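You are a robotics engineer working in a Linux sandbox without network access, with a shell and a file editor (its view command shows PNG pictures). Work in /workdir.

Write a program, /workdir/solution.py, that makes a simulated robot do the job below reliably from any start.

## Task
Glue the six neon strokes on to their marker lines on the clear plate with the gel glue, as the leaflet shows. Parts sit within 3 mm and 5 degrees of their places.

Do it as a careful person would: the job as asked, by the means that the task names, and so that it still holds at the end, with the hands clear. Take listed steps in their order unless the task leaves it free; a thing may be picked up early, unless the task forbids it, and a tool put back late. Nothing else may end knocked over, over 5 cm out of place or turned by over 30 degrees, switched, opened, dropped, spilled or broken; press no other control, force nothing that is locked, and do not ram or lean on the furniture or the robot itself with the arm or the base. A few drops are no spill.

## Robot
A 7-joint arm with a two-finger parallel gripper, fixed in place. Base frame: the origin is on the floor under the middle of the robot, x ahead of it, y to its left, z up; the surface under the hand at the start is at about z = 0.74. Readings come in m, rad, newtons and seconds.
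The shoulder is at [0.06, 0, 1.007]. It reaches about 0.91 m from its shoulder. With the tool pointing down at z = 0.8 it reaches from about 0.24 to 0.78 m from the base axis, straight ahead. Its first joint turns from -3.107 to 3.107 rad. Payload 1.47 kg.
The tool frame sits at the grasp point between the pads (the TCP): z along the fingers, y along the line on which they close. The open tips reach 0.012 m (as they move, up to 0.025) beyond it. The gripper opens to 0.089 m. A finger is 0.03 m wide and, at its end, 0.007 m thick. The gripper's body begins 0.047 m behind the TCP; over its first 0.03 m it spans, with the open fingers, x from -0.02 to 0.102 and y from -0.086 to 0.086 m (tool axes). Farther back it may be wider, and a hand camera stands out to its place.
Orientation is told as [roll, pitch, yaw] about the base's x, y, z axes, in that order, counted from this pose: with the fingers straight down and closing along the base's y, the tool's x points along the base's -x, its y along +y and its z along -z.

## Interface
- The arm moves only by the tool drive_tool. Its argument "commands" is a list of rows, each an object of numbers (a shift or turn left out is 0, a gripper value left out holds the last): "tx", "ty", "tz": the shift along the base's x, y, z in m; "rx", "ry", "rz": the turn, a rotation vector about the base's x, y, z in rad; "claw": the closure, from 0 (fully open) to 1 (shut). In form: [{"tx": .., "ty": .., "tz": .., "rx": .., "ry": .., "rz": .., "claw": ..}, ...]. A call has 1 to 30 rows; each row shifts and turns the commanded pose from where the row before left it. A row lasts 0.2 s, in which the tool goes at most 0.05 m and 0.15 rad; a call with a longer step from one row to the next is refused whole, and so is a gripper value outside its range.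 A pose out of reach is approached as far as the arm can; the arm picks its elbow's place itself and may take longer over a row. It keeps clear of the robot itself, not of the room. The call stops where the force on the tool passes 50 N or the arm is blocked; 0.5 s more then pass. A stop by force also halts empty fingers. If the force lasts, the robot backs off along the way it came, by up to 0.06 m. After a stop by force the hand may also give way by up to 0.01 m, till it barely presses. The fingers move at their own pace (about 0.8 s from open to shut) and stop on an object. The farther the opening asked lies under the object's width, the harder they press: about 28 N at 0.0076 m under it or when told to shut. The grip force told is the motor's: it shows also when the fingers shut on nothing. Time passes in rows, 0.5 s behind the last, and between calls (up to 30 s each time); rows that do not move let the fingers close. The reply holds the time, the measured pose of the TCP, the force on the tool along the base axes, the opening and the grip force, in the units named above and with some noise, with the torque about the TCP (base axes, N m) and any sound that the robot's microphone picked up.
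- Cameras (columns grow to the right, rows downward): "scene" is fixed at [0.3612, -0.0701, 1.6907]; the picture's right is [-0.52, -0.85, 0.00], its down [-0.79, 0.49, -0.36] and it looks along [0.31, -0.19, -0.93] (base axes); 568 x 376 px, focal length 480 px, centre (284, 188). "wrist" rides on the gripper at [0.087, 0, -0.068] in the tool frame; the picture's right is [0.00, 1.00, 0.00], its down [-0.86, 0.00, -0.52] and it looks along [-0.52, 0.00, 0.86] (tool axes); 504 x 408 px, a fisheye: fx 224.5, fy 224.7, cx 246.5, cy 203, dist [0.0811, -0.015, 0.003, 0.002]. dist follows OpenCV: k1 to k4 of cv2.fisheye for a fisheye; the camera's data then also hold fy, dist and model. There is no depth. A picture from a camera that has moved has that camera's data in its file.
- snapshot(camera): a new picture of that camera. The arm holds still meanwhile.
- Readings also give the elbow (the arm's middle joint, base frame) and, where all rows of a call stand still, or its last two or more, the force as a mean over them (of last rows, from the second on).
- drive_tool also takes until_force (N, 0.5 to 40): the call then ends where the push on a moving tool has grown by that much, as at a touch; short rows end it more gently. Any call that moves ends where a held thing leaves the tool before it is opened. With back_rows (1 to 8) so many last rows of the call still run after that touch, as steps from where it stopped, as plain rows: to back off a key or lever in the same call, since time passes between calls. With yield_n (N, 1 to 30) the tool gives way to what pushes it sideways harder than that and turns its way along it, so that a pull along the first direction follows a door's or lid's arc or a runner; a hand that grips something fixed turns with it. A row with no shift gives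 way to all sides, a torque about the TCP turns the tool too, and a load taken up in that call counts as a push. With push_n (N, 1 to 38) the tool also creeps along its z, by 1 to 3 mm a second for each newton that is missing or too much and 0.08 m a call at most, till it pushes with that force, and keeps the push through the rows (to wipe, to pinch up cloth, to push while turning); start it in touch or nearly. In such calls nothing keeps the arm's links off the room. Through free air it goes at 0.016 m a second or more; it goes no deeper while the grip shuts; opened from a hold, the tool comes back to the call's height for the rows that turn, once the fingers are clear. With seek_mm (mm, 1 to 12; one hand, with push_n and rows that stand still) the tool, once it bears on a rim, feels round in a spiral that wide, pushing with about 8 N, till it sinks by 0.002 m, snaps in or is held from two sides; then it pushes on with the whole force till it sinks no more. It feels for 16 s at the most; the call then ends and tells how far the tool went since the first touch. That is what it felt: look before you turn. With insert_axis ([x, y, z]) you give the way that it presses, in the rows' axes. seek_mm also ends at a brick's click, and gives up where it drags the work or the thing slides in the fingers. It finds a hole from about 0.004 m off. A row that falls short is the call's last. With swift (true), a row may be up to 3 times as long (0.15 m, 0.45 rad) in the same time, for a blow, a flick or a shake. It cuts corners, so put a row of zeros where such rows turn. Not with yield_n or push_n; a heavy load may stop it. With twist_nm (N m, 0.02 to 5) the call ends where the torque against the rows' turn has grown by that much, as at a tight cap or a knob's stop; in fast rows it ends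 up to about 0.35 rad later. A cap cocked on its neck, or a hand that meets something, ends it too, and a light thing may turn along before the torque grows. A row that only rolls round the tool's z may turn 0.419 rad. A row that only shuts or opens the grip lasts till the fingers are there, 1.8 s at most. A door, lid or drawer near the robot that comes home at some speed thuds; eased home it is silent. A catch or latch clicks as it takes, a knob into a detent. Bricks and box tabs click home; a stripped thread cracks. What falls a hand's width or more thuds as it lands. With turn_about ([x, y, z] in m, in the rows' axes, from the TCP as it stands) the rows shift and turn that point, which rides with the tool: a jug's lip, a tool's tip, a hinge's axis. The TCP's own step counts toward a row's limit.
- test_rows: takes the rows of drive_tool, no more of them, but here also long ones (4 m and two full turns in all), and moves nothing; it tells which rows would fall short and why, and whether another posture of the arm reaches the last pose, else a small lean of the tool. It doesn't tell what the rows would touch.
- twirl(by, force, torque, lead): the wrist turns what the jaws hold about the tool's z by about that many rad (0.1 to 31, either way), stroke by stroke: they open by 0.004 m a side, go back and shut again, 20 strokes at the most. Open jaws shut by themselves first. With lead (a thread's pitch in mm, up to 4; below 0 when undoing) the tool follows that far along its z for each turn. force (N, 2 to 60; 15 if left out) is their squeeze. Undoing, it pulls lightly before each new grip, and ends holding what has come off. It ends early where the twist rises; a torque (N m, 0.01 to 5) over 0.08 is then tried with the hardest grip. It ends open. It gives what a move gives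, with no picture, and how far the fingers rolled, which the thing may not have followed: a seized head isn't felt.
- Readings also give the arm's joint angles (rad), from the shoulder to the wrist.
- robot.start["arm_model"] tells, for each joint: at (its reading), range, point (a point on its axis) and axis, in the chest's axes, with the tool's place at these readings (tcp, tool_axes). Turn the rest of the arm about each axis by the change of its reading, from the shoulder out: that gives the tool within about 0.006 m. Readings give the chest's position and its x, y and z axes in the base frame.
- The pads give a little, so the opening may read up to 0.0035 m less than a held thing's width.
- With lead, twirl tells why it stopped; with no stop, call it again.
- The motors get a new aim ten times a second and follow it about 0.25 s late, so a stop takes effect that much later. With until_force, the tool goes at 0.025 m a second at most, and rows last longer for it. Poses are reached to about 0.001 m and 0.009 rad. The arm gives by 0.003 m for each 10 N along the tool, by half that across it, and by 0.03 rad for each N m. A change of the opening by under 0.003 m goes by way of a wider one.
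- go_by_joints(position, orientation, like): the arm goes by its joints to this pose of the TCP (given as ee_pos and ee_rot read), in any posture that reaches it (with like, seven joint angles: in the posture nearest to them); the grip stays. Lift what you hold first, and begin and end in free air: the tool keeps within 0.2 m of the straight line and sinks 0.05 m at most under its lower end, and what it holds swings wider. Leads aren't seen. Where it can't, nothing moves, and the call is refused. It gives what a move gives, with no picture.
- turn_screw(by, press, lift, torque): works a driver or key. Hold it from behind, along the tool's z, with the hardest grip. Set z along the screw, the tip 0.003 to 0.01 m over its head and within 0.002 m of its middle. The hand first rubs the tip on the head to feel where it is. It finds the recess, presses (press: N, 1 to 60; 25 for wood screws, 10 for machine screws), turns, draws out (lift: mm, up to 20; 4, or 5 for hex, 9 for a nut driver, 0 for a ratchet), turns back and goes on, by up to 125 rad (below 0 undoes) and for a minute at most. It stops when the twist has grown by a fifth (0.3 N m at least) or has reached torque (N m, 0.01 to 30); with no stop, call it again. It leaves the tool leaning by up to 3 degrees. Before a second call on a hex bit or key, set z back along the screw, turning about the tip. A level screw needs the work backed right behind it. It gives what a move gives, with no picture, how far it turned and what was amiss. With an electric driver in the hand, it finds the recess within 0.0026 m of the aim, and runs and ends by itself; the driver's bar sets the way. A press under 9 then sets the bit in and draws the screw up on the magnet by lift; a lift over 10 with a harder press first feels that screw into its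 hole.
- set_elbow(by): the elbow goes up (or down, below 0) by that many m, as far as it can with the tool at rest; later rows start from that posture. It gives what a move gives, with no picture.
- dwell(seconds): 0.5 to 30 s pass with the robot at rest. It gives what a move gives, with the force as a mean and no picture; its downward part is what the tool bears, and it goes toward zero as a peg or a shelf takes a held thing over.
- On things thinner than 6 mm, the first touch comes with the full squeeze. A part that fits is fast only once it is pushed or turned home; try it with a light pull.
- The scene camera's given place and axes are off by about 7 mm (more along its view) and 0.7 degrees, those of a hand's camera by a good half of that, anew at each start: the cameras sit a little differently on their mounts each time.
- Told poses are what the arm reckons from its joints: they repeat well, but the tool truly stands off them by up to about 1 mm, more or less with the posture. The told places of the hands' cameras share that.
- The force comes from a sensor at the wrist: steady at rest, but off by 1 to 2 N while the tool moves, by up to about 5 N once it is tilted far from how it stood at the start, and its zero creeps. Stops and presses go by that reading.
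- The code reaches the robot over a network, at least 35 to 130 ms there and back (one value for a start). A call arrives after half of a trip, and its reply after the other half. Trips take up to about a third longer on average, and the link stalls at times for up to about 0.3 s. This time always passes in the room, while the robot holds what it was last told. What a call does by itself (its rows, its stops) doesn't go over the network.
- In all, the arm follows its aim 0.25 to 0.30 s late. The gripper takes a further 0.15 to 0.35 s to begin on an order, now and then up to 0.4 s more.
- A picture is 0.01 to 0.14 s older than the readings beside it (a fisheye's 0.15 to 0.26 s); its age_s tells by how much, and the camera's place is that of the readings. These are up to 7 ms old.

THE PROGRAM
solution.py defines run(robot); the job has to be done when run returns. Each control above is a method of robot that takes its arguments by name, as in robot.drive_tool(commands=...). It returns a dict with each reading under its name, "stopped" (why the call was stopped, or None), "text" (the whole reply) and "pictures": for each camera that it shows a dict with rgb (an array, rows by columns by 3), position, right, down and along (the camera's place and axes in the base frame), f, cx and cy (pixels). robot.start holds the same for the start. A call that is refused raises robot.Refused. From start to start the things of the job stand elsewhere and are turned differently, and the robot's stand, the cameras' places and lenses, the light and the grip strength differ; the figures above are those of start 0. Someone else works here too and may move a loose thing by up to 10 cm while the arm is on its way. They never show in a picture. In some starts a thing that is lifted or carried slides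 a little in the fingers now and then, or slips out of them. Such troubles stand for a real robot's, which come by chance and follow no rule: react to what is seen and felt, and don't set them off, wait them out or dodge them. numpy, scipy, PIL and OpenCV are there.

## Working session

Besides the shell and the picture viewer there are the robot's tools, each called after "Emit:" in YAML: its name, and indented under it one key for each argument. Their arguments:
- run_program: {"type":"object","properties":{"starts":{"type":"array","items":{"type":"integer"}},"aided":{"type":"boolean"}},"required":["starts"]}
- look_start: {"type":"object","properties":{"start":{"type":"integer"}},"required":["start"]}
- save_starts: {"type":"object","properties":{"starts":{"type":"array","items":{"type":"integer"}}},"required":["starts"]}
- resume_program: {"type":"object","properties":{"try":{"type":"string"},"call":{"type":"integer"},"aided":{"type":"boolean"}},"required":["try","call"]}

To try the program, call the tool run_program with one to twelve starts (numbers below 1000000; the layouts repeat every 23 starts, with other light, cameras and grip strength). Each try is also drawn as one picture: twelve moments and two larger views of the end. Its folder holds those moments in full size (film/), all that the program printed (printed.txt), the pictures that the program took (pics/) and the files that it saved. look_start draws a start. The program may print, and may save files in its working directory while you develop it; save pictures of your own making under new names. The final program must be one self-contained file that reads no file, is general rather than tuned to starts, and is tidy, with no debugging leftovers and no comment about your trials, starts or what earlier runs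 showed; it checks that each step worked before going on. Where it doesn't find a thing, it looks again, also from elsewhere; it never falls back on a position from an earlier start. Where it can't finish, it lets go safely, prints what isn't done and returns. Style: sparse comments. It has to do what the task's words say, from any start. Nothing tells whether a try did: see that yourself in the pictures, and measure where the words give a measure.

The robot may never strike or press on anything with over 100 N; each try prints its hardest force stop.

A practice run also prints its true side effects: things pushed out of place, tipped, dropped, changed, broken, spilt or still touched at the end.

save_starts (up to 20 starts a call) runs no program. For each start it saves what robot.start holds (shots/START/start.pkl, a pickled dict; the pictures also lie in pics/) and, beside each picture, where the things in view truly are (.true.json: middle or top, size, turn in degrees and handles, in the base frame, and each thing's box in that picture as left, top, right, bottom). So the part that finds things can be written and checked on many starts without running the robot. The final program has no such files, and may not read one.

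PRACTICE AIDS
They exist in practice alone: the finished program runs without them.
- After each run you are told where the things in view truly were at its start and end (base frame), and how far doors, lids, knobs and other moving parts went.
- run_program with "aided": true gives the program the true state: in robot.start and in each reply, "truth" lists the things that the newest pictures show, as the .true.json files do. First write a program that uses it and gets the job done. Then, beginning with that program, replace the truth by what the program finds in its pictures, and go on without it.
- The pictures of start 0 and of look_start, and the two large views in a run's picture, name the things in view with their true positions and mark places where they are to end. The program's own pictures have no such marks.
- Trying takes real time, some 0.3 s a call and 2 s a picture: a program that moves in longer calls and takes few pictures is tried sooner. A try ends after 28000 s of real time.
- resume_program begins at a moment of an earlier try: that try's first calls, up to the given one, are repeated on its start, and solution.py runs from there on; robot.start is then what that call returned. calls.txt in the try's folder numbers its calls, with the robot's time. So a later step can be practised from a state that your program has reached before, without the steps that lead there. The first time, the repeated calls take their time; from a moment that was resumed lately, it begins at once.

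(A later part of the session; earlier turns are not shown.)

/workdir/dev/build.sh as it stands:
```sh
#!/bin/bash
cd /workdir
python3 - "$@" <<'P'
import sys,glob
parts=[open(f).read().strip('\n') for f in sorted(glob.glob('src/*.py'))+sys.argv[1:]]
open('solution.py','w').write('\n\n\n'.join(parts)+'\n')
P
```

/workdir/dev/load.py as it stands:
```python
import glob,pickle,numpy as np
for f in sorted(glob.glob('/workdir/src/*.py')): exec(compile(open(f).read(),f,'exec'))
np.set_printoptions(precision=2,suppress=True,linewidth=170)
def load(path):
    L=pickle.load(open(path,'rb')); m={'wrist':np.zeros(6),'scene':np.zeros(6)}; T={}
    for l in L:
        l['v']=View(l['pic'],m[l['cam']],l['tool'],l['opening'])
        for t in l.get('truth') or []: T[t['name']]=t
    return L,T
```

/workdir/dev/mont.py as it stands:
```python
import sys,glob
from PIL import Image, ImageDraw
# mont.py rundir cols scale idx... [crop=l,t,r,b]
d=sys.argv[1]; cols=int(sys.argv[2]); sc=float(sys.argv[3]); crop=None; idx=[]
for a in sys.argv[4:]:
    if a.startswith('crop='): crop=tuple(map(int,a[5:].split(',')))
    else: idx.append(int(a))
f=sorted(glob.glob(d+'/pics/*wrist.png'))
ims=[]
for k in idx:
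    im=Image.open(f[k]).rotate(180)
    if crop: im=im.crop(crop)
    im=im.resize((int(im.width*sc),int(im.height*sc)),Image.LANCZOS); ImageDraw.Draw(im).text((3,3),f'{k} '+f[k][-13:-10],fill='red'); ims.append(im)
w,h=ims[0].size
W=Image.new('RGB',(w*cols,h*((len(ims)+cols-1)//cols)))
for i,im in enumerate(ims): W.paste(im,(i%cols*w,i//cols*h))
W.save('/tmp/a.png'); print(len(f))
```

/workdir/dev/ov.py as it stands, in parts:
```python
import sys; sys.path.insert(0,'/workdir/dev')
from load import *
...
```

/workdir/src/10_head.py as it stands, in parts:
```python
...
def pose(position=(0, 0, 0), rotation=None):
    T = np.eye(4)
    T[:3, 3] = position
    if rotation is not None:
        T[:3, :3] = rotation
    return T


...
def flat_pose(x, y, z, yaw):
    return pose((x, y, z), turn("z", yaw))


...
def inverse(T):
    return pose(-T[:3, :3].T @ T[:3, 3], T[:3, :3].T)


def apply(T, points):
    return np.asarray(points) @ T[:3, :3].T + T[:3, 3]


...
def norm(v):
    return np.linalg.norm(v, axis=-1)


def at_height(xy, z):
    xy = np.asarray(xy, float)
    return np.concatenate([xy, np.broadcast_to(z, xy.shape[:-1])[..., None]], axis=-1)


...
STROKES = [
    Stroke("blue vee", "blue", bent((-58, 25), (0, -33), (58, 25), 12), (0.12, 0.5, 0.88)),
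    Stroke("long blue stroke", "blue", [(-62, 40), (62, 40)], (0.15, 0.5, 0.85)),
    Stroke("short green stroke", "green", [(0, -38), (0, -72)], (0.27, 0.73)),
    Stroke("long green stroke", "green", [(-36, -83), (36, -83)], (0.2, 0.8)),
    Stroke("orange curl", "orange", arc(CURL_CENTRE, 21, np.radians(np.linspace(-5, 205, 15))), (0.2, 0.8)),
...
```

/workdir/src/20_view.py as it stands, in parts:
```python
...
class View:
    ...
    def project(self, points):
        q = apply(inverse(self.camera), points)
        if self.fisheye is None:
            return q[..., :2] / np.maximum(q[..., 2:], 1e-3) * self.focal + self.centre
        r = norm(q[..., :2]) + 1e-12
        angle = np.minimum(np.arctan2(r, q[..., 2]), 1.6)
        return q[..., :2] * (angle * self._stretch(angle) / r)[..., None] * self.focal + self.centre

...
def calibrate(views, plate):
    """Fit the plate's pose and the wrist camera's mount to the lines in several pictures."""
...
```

View /tmp/a.png

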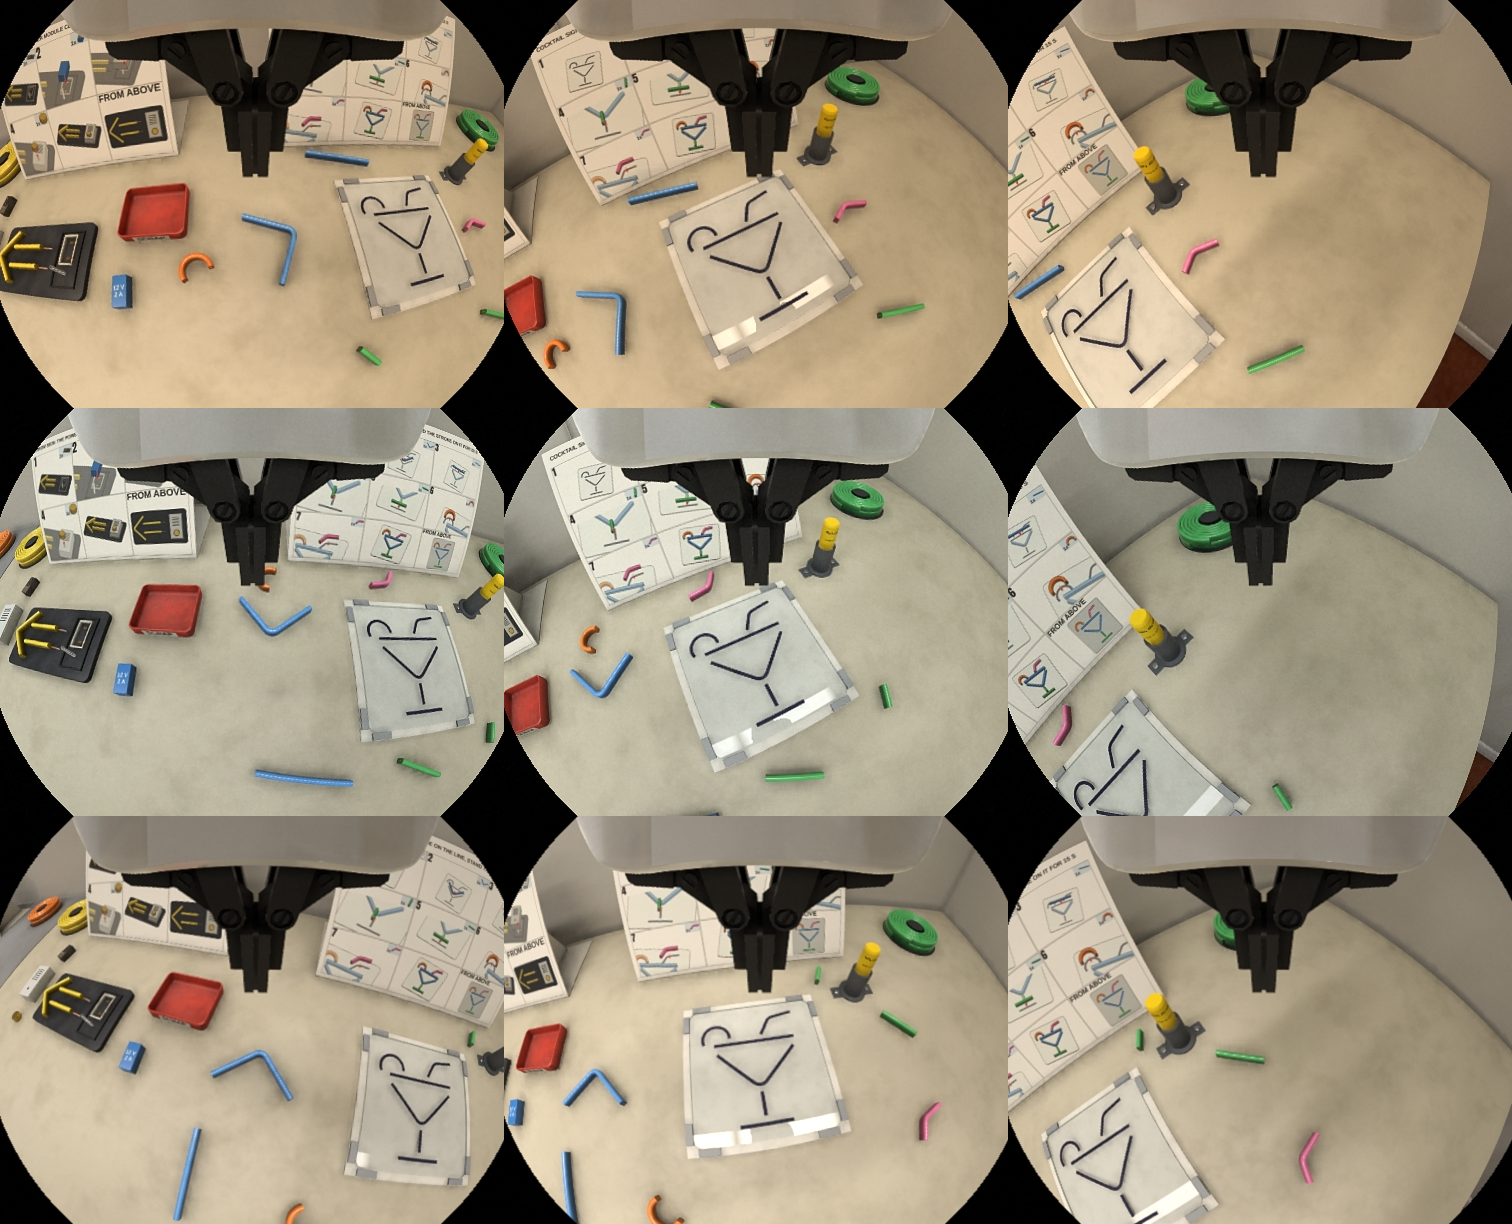

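```bash
cd /workdir; cat >> dev/load.py <<'E'
TN=dict(zip([s.name for s in STROKES],['blue neon vee','long blue neon stroke','short green neon stroke','long green neon stroke','orange neon curl','pink neon hook']))
def true_pose(s,t):
    c=np.array(t.get('middle',t.get('centre'))); yaw=np.radians(t['turn'] if 'turn' in t else t['yaw'])
    bb=(s.line.min(0)+s.line.max(0))/2
    return flat_pose(c[0],c[1],c[2]-0.008,yaw)@pose(at_height(-bb,0))
def survey(n):
    L,T=load(f'/workdir/runs/015_start{n}/log.pkl')
    W=[l['v'] for l in L if l['cam']=='wrist']
    p=T['marked clear plate']; c=p.get('middle',p.get('centre'))
    P,ok=calibrate(W,flat_pose(c[0],c[1],.747,-np.pi/2))
    return L,T,P
E
python3 - <<'E'
import pickle
L=pickle.load(open('/workdir/runs/015_start1/log.pkl','rb'))
for t in L[6]['truth']: print(t)
E
```

```text
{'name': 'blue neon vee', 'centre': [0.734, 0.098, 0.748], 'size': [0.122, 0.06, 0.016], 'yaw': 23.0, 'tilt': 0, 'foot_top_z': [0.74, 0.756]}
{'name': 'long blue neon stroke', 'centre': [0.884, -0.039, 0.748], 'size': [0.124, 0.008, 0.016], 'yaw': -104.0, 'tilt': 0, 'foot_top_z': [0.74, 0.756]}
{'name': 'short green neon stroke', 'centre': [0.557, -0.001, 0.748], 'size': [0.008, 0.034, 0.016], 'yaw': 132.0, 'tilt': 0, 'foot_top_z': [0.74, 0.756]}
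{'name': 'long green neon stroke', 'centre': [0.54, -0.266, 0.748], 'size': [0.072, 0.008, 0.016], 'yaw': 64.0, 'tilt': 0, 'foot_top_z': [0.74, 0.756]}
{'name': 'orange neon curl', 'centre': [0.706, 0.216, 0.748], 'size': [0.05, 0.035, 0.016], 'yaw': -75.0, 'tilt': 0, 'foot_top_z': [0.74, 0.756]}
{'name': 'pink neon hook', 'centre': [0.707, -0.296, 0.748], 'size': [0.058, 0.04, 0.016], 'yaw': -122.0, 'tilt': 0, 'foot_top_z': [0.74, 0.756]}
{'name': 'scrap tray', 'centre': [0.795, 0.285, 0.752], 'size': [0.11, 0.09, 0.024], 'yaw': -90.0, 'tilt': 0, 'foot_top_z': [0.74, 0.764]}
{'name': 'new module', 'centre': [0.67, 0.325, 0.749], 'size': [0.024, 0.046, 0.019], 'yaw': -84.0, 'tilt': 0, 'foot_top_z': [0.74, 0.759]}
{'name': 'marked clear plate', 'centre': [0.72, -0.13, 0.745], 'size': [0.2, 0.21, 0.004], 'yaw': -90.0, 'tilt': 0, 'foot_top_z': [0.743, 0.747]}
{'name': 'cocktail sign leaflet', 'centre': [1.019, -0.13, 0.873], 'size': [0.42, 0.193, 0.265], 'yaw': -90.0, 'tilt': 0, 'foot_top_z': [0.74, 1.005]}
```

```bash
cd /workdir; cat > dev/t4.py <<'E'
import sys; sys.path.insert(0,'/workdir/dev')
from load import *
import matplotlib; matplotlib.use('Agg'); import matplotlib.pyplot as plt
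fig,ax=plt.subplots(3,4,figsize=(20,14))
for n in range(12):
    L,T,P=survey(n); a=ax.flat[n]
    for l in L:
        if l['cam']!='wrist': continue
        v=l['v']; im=np.log(cv2.GaussianBlur(v.rgb.astype(np.float32),(0,0),.7)+6)
        ok=v.rgb.max(2)>60
        ref=np.median((im-im.mean(2,keepdims=True))[ok],axis=0)
        c=im-ref; ch=np.stack([(c[...,0]-c[...,1])/1.0,(c[...,2]-(c[...,0]+c[...,1])/2)],-1)
        q=ch[ok][::150]; a.plot(q[:,0],q[:,1],'.',ms=1,c='gray')
        for s in STROKES:
            if TN[s.name] not in T: continue
            S=true_pose(s,T[TN[s.name]])
            px=v.project(apply(S,at_height(s.spine[2:-2],0.009)))
            px=px[(px>5).all(1)&(px<v.size-5).all(1)&(px[:,1]<230)].astype(int)
            q=ch[px[:,1],px[:,0]]; a.plot(q[:,0],q[:,1],'.',ms=2,c={'blue':'b','green':'g','orange':'orange','pink':'m'}[s.colour])
        for nm,col,dz in (('gel glue bottle','y',0.025),('scrap tray','r',0)):
          if nm in T:
            px=v.project(np.array(T[nm]['centre'])+[0,0,dz]+np.random.randn(10,3)*.003); px=px[(px>5).all(1)&(px<v.size-5).all(1)&(px[:,1]<230)].astype(int)
            q=ch[px[:,1],px[:,0]]; a.plot(q[:,0],q[:,1],'x',ms=3,c=col)
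    a.set_xlim(-1.5,1.8); a.set_ylim(-2.2,1.7); a.grid(); a.set_title(str(n)+str(ref))
plt.tight_layout(); plt.savefig('/tmp/a.png',dpi=80)
E
python3 dev/t4.py
```

```text
Traceback (most recent call last):
  File "/workdir/dev/t4.py", line 3, in <module>
    import matplotlib; matplotlib.use('Agg'); import matplotlib.pyplot as plt
    ^^^^^^^^^^^^^^^^^
ModuleNotFoundError: No module named 'matplotlib'
```

View /tmp/a.png

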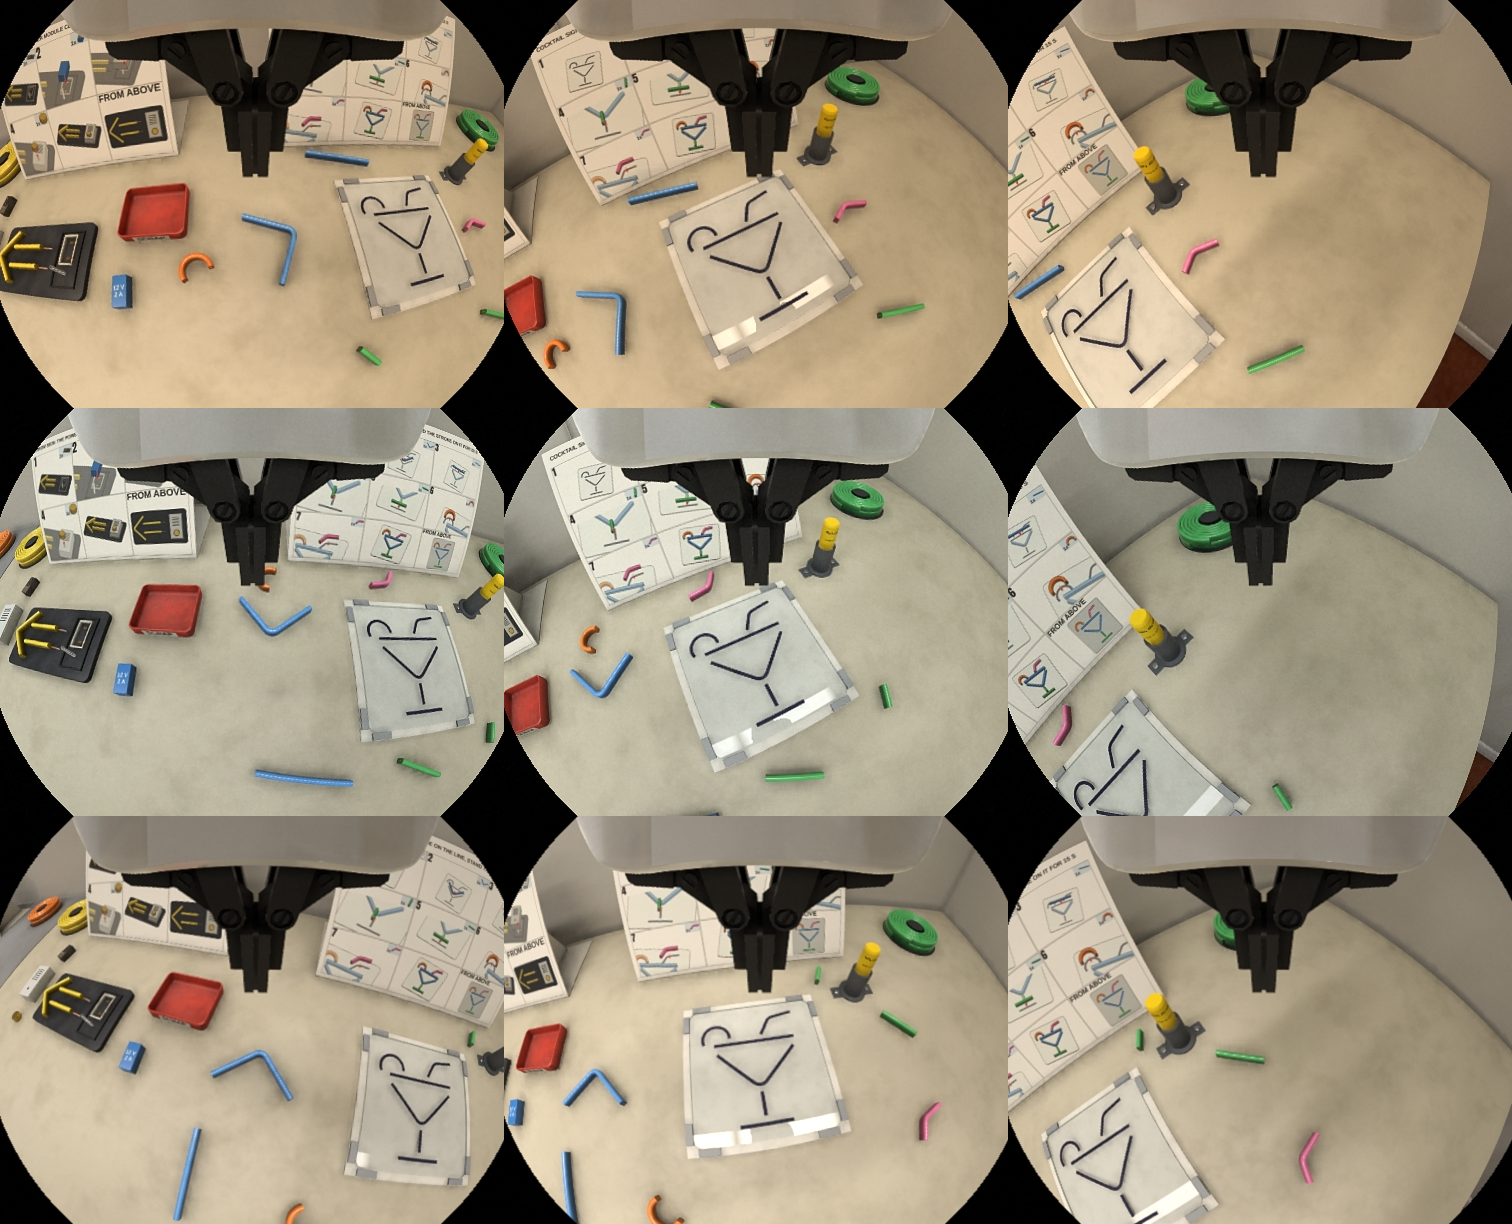

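```bash
cd /workdir; cat > dev/t4.py <<'E'
import sys; sys.path.insert(0,'/workdir/dev')
from load import *
tiles=[]
for n in range(12):
    L,T,P=survey(n); a=np.full((300,330,3),255,np.uint8)
    def plot(q,c):
        for x,y in q: cv2.circle(a,(int(140+x*100),int(120-y*75)),0,c,-1)
    for g in (-1,0,1):
        cv2.line(a,(140+g*100,0),(140+g*100,300),(220,220,220)); cv2.line(a,(0,120-75*g),(330,120-75*g),(220,220,220))
    for l in L:
        if l['cam']!='wrist': continue
        v=l['v']; im=np.log(cv2.GaussianBlur(v.rgb.astype(np.float32),(0,0),.7)+6)
        ok=v.rgb.max(2)>60
        ref=np.median((im-im.mean(2,keepdims=True))[ok],axis=0)
        c=im-ref; ch=np.stack([(c[...,0]-c[...,1])/1.0,(c[...,2]-(c[...,0]+c[...,1])/2)],-1)
        plot(ch[ok][::150],(120,120,120))
        for s in STROKES:
            if TN[s.name] not in T: continue
            S=true_pose(s,T[TN[s.name]])
            px=v.project(apply(S,at_height(s.spine[2:-2],0.009)))
            px=px[(px>5).all(1)&(px<v.size-5).all(1)&(px[:,1]<230)].astype(int)
            plot(ch[px[:,1],px[:,0]],{'blue':(255,0,0),'green':(0,160,0),'orange':(0,128,255),'pink':(255,0,255)}[s.colour])
        for nm,col,dz in (('gel glue bottle',(0,190,190),0.025),('scrap tray',(0,0,200),0)):
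          if nm in T:
            px=v.project(np.array(T[nm]['centre'])+[0,0,dz]+np.random.randn(20,3)*.003); px=px[(px>5).all(1)&(px<v.size-5).all(1)&(px[:,1]<230)].astype(int)
            plot(ch[px[:,1],px[:,0]],col)
    print(n,ref); tiles.append(a)
cv2.imwrite('/tmp/a.png',np.vstack([np.hstack(tiles[k:k+4]) for k in (0,4,8)]))
E
python3 dev/t4.py
```

```text
0 [ 0.1   0.02 -0.12]
1 [ 0.16  0.03 -0.2 ]
2 [ 0.06  0.03 -0.1 ]
3 [ 0.07  0.03 -0.1 ]
4 [ 0.06  0.03 -0.09]
5 [ 0.08  0.03 -0.11]
6 [ 0.1   0.03 -0.13]
7 [ 0.11  0.04 -0.15]
8 [ 0.06  0.04 -0.1 ]
9 [ 0.1   0.03 -0.13]
10 [ 0.02  0.04 -0.07]
11 [ 0.04  0.03 -0.08]
```

View /tmp/a.png

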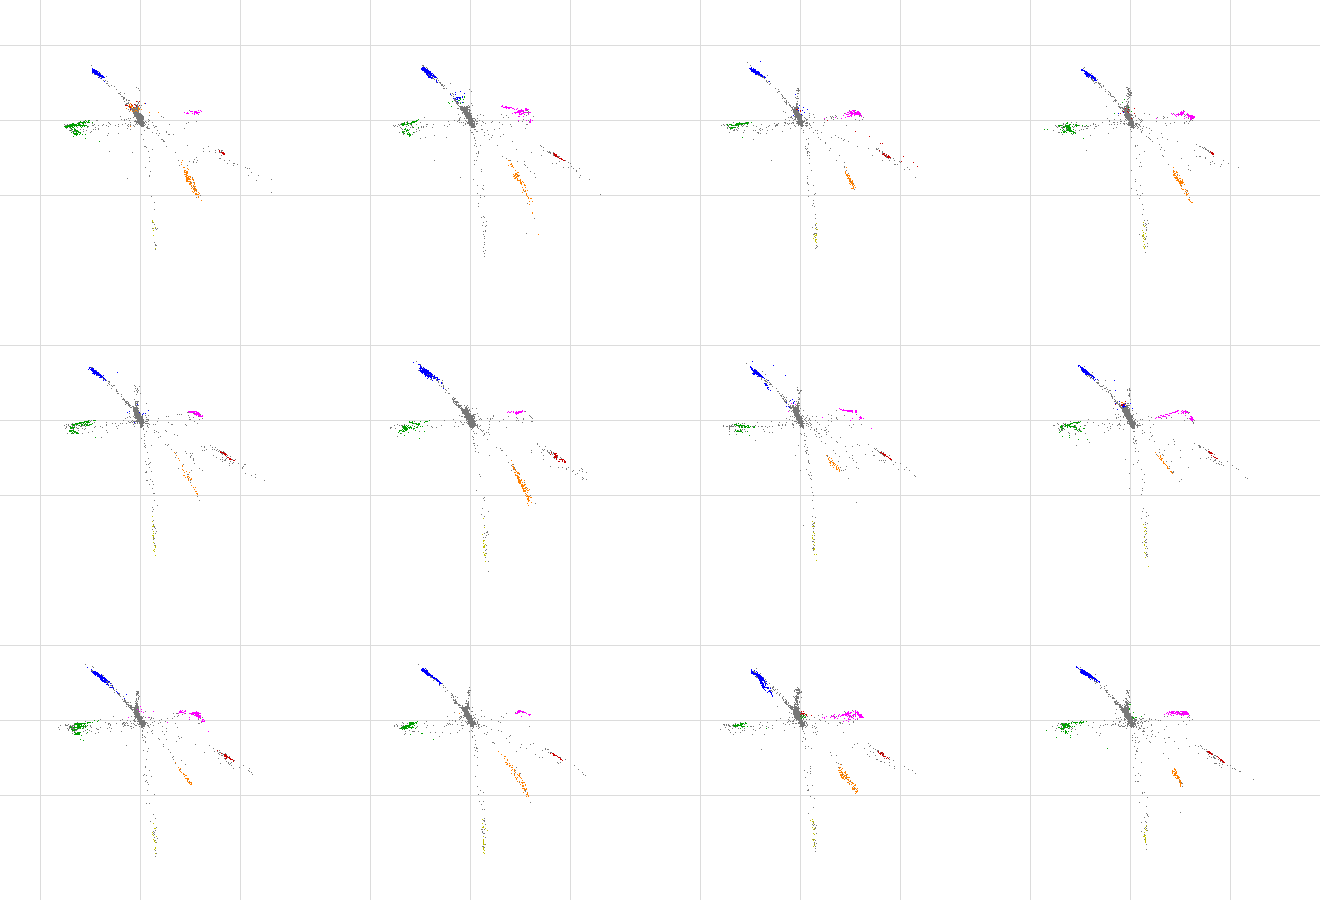

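```bash
cd /workdir; ls runs/008_start0/pics | grep -c wrist.png; ls runs/007_start0/pics | grep -c wrist.png; python3 dev/mont.py runs/008_start0 4 0.75 $(seq 1 12)
```

```text
20
33
20
```

View /tmp/a.png

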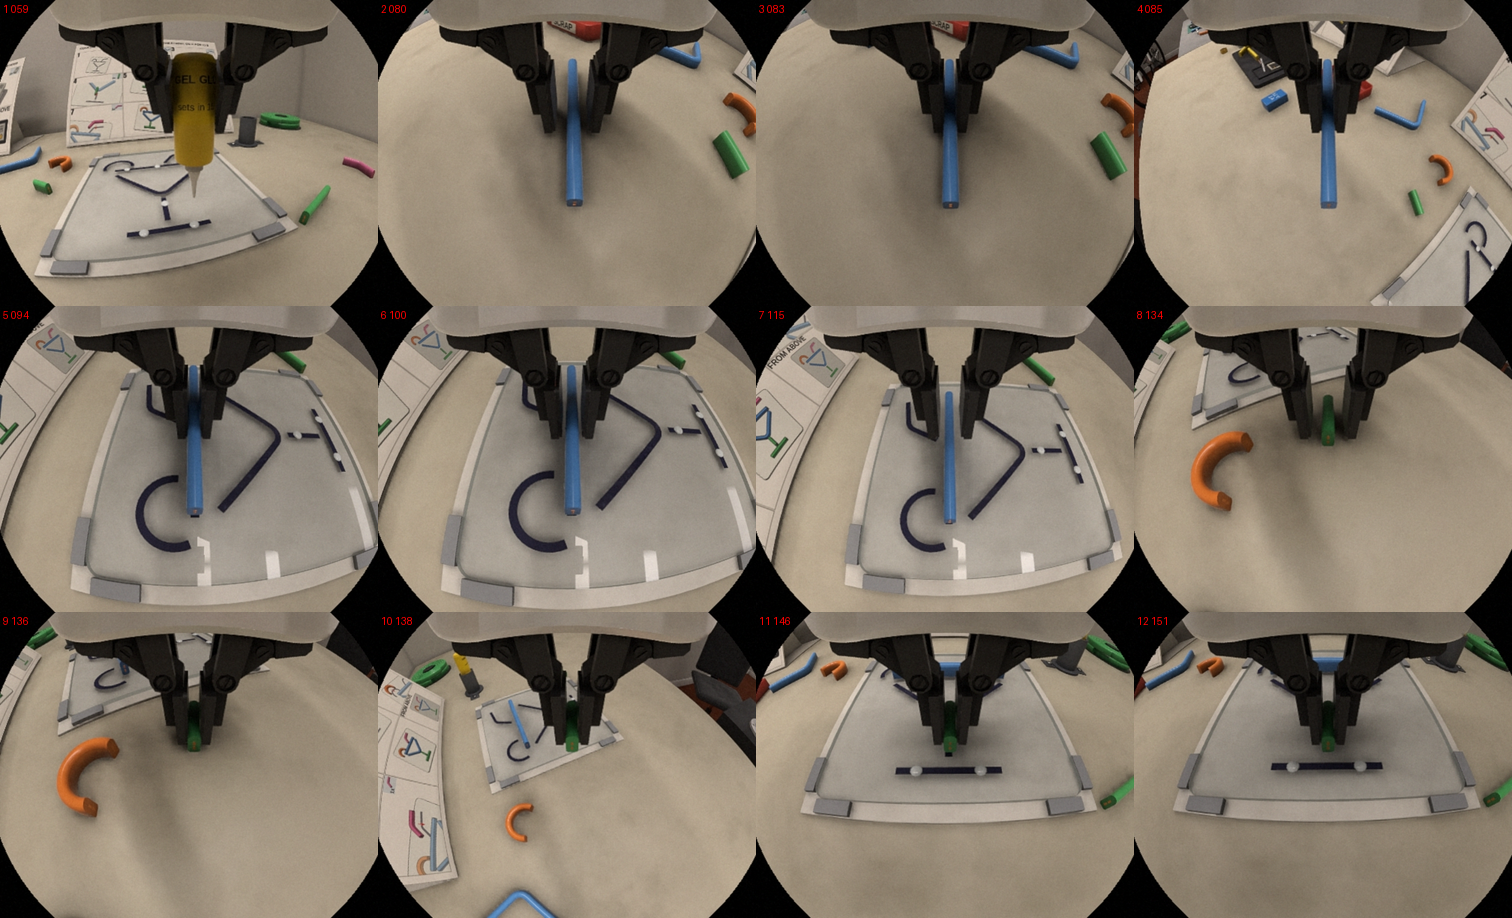

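```bash
cd /workdir; python3 dev/mont.py runs/008_start0 4 2.2 3 4 5 8 9 10 11 12 crop=175,70,345,290
```

```text
20
```

View /tmp/a.png

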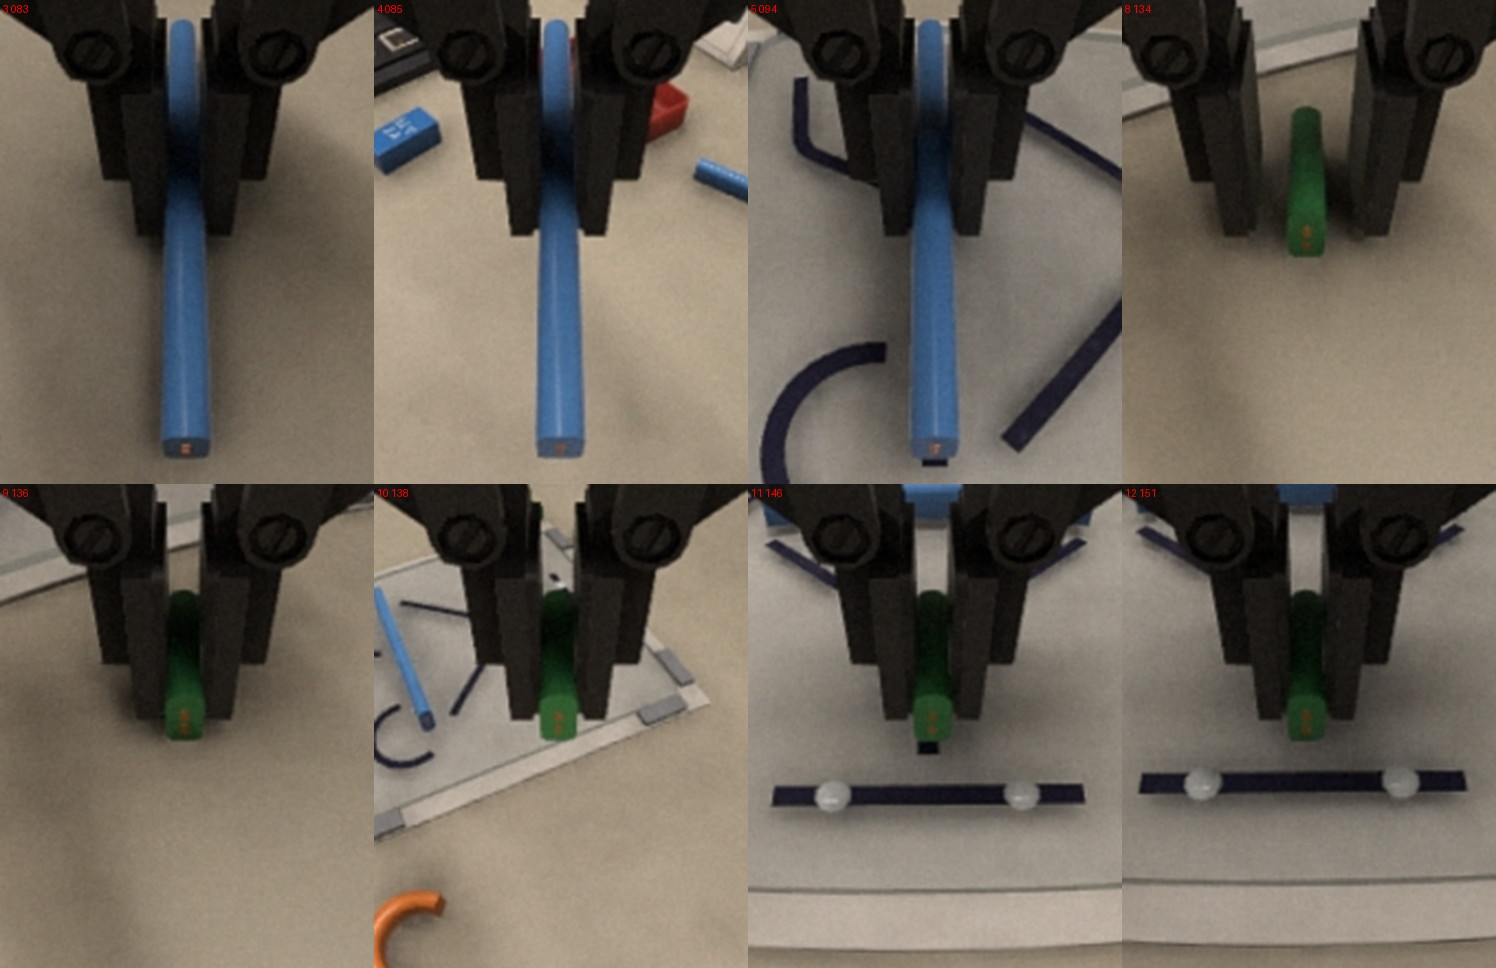

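```bash
cd /workdir; cat > dev/t5.py <<'E'
import sys,json; sys.path.insert(0,'/workdir/dev')
from load import *
def truth(n):
    T={}
    for f in glob.glob(f'/workdir/shots/{n}/pics/*.true.json'):
        d=json.load(open(f)); d=d if isinstance(d,list) else d.get('things',d)
        for t in d: T[t['name']]=t
    return T
if __name__=='__main__':
  for n in range(23):
    T=truth(n); out=[]
    pts={s.name:apply(true_pose(s,T[TN[s.name]]),at_height(s.spine,0))[:,:2] for s in STROKES if TN[s.name] in T}
    for a,p in pts.items():
        for nm,t in T.items():
            if nm==TN[a]: continue
            inv={v:k for k,v in TN.items()}
            if nm in inv: d=norm(p[:,None]-pts[inv[nm]]).min()-.008
            else:
                q=apply(inverse(flat_pose(*t['centre'],np.radians(t['yaw']))),at_height(p,0))[:,:2]
                d=norm(np.maximum(abs(q)-np.array(t['size'][:2])/2,0)).min()-.004
            if d<.045: out.append(f'{a[:10]}|{nm[:12]} {d*1000:.0f}')
    print(n,len(pts),'; '.join(out))
E
python3 dev/t5.py
```

```text
0 6 long green|marked clear 18
1 6 long blue |marked clear 40; pink hook|marked clear 30
2 6 blue vee|orange neon  29; long blue |marked clear 40; long green|marked clear 25; orange cur|blue neon ve 29
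3 6 short gree|marked clear 43
4 6 blue vee|orange neon  38; long green|marked clear 40; orange cur|blue neon ve 38; pink hook|marked clear 40
5 6 blue vee|orange neon  31; orange cur|blue neon ve 31
6 6 short gree|pink neon ho 41; short gree|marked clear 42; pink hook|short green  41
7 6 
8 6 long green|pink neon ho 34; pink hook|long green n 34
9 6 short gree|marked clear 40
10 6 
11 6 long green|marked clear 36; pink hook|marked clear 23
12 6 long blue |short green  19; short gree|long blue ne 19; long green|pink neon ho 39; pink hook|long green n 39
13 6 
14 6 long blue |long green n 30; long green|long blue ne 30; pink hook|marked clear 41
15 6 long blue |marked clear 33; long green|marked clear 27
16 6 
17 6 long green|marked clear 11
18 6 
19 6 pink hook|marked clear 38
20 6 blue vee|orange neon  41; blue vee|scrap tray 43; long blue |scrap tray 16; orange cur|blue neon ve 41
21 6 short gree|marked clear 18; long green|pink neon ho 41; pink hook|long green n 41
22 6 
```

```bash
cd /workdir; cat > dev/t6.py <<'E'
import sys,json; sys.path.insert(0,'/workdir/dev')
from t5 import *
for n in range(23):
    T=truth(n); out=[]
    if n<12: T.update(load(f'/workdir/runs/015_start{n}/log.pkl')[1])
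    pts={s.name:apply(true_pose(s,T[TN[s.name]]),at_height(s.spine,0))[:,:2] for s in STROKES if TN[s.name] in T}
    for a,p in pts.items():
        for nm,t in T.items():
            if not ('leaf' in nm or 'bottle' in nm or 'reel' in nm or 'module' in nm): continue
            q=apply(inverse(flat_pose(*t['centre'],np.radians(t['yaw']))),at_height(p,0))[:,:2]
            d=norm(np.maximum(abs(q)-np.array(t['size'][:2])/2,0)).min()-.004
            if d<.11: out.append(f'{a[:10]}|{nm[:8]} {d*1000:.0f}')
    print(n,T['marked clear plate']['centre'][:2],[(t['centre'][:2],t['yaw']) for k,t in T.items() if 'cocktail' in k],'; '.join(out))
E
python3 dev/t6.py; ls runs/007_start0/pics | head -80 | tr '\n' ' '; python3 - <<'E'
import pickle
s=pickle.load(open('/workdir/shots/0/start.pkl','rb')); print(s.keys())
E
```

```text
0 [0.62, -0.28] [([0.916, -0.281], -90.0)] blue vee|cocktail 63; orange cur|cocktail 90
1 [0.72, -0.13] [([1.019, -0.13], -90.0)] long blue |cocktail 20; orange cur|new modu 76; pink hook|gel glue 99
2 [0.57, -0.18] [([0.86, -0.204], -88.0)] blue vee|cocktail 48; long green|gel glue 100; long green|cocktail 37; orange cur|cocktail 33; pink hook|gel glue 45
3 [0.57, -0.23] [([0.839, -0.258], -88.0)] long green|gel glue 40; long green|cocktail 107; orange cur|cocktail 59; pink hook|gel glue 102
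4 [0.57, -0.08] [([0.869, -0.08], -90.0)] blue vee|cocktail 108; orange cur|cocktail 38; pink hook|cocktail 15
5 [0.62, -0.18] [([0.893, -0.289], -95.0)] long green|cocktail 35
6 [0.57, -0.08] [([0.843, -0.07], -96.0)] long green|gel glue 97; long green|green ne 49
7 [0.57, -0.23] [([0.844, -0.164], -88.0)] blue vee|cocktail 68
8 [0.62, -0.13] [([0.912, -0.206], -88.0)] short gree|cocktail 97; long green|gel glue 85; orange cur|cocktail 101
9 [0.57, 0.07] [([0.869, 0.07], -90.0)] short gree|gel glue 49; short gree|cocktail 29; long green|gel glue 47
10 [0.57, -0.18] [([0.825, -0.191], -87.0)] orange cur|cocktail 67; pink hook|gel glue 81
11 [0.62, -0.13] [([0.873, -0.212], -89.0)] blue vee|cocktail 102; pink hook|gel glue 59; pink hook|cocktail 93
12 [0.67, -0.13] [] 
000_scene.json 000_scene.png 000_wrist.json 000_wrist.png 003_wrist.json 003_wrist.png 007_wrist.json 007_wrist.png 010_wrist.json 010_wrist.png 014_wrist.json 014_wrist.png 017_wrist.json 017_wrist.png 021_wrist.json 021_wrist.png 024_wrist.json 024_wrist.png 028_wrist.json 028_wrist.png 031_wrist.json 031_wrist.png 035_wrist.json 035_wrist.png 040_wrist.json 040_wrist.png 044_wrist.json 044_wrist.png 048_wrist.json 048_wrist.png 051_wrist.json 051_wrist.png 055_wrist.json 055_wrist.png 059_wrist.json 059_wrist.png 062_wrist.json 062_wrist.png 066_wrist.json 066_wrist.png 070_wrist.json 070_wrist.png 073_wrist.json 073_wrist.png 077_wrist.json 077_wrist.png 081_wrist.json 081_wrist.png 084_wrist.json 084_wrist.png 088_wrist.json 088_wrist.png 093_wrist.json 093_wrist.png 097_wrist.json 097_wrist.png 100_wrist.json 100_wrist.png 104_wrist.json 104_wrist.png 107_wrist.json 107_wrist.png 111_wrist.json 111_wrist.png 114_wrist.json 114_wrist.png 118_wrist.json 118_wrist.png dict_keys(['stopped', 'text', 'time_s',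 'ee_pos', 'ee_rot', 'wrist_force', 'torque', 'opening', 'gripper_force', 'joint angles', 'elbow', 'chest position', 'chest axes', 'pictures', 'arm_model'])Traceback (most recent call last):
  File "/workdir/dev/t6.py", line 13, in <module>
    print(n,T['marked clear plate']['centre'][:2],[(t['centre'][:2],t['yaw']) for k,t in T.items() if 'cocktail' in k],'; '.join(out))
            ~^^^^^^^^^^^^^^^^^^^^^^
KeyError: 'marked clear plate'
```

```bash
cd /workdir; python3 - <<'E'
from PIL import Image
import glob
f=sorted(glob.glob('runs/008_start0/film/*')); print(f)
print(Image.open(f[0]).size)
E
```

```text
['runs/008_start0/film/00_0s.png', 'runs/008_start0/film/01_17s.png', 'runs/008_start0/film/02_39s.png', 'runs/008_start0/film/03_57s.png', 'runs/008_start0/film/04_86s.png', 'runs/008_start0/film/05_106s.png', 'runs/008_start0/film/06_162s.png', 'runs/008_start0/film/07_193s.png', 'runs/008_start0/film/08_266s.png', 'runs/008_start0/film/09_330s.png', 'runs/008_start0/film/10_415s.png', 'runs/008_start0/film/11_470s.png']
(640, 400)
```

```bash
cd /workdir; dev/build.sh dev/exp_survey.py; python3 - <<'E'
from PIL import Image
import glob
f=sorted(glob.glob('runs/008_start0/film/*'))
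W=Image.new('RGB',(1280,800))
for i,k in enumerate((0,2,4,7)): W.paste(Image.open(f[k]),(i%2*640,i//2*400))
W.save('/tmp/a.png')
E
```

```text
(no output)
```

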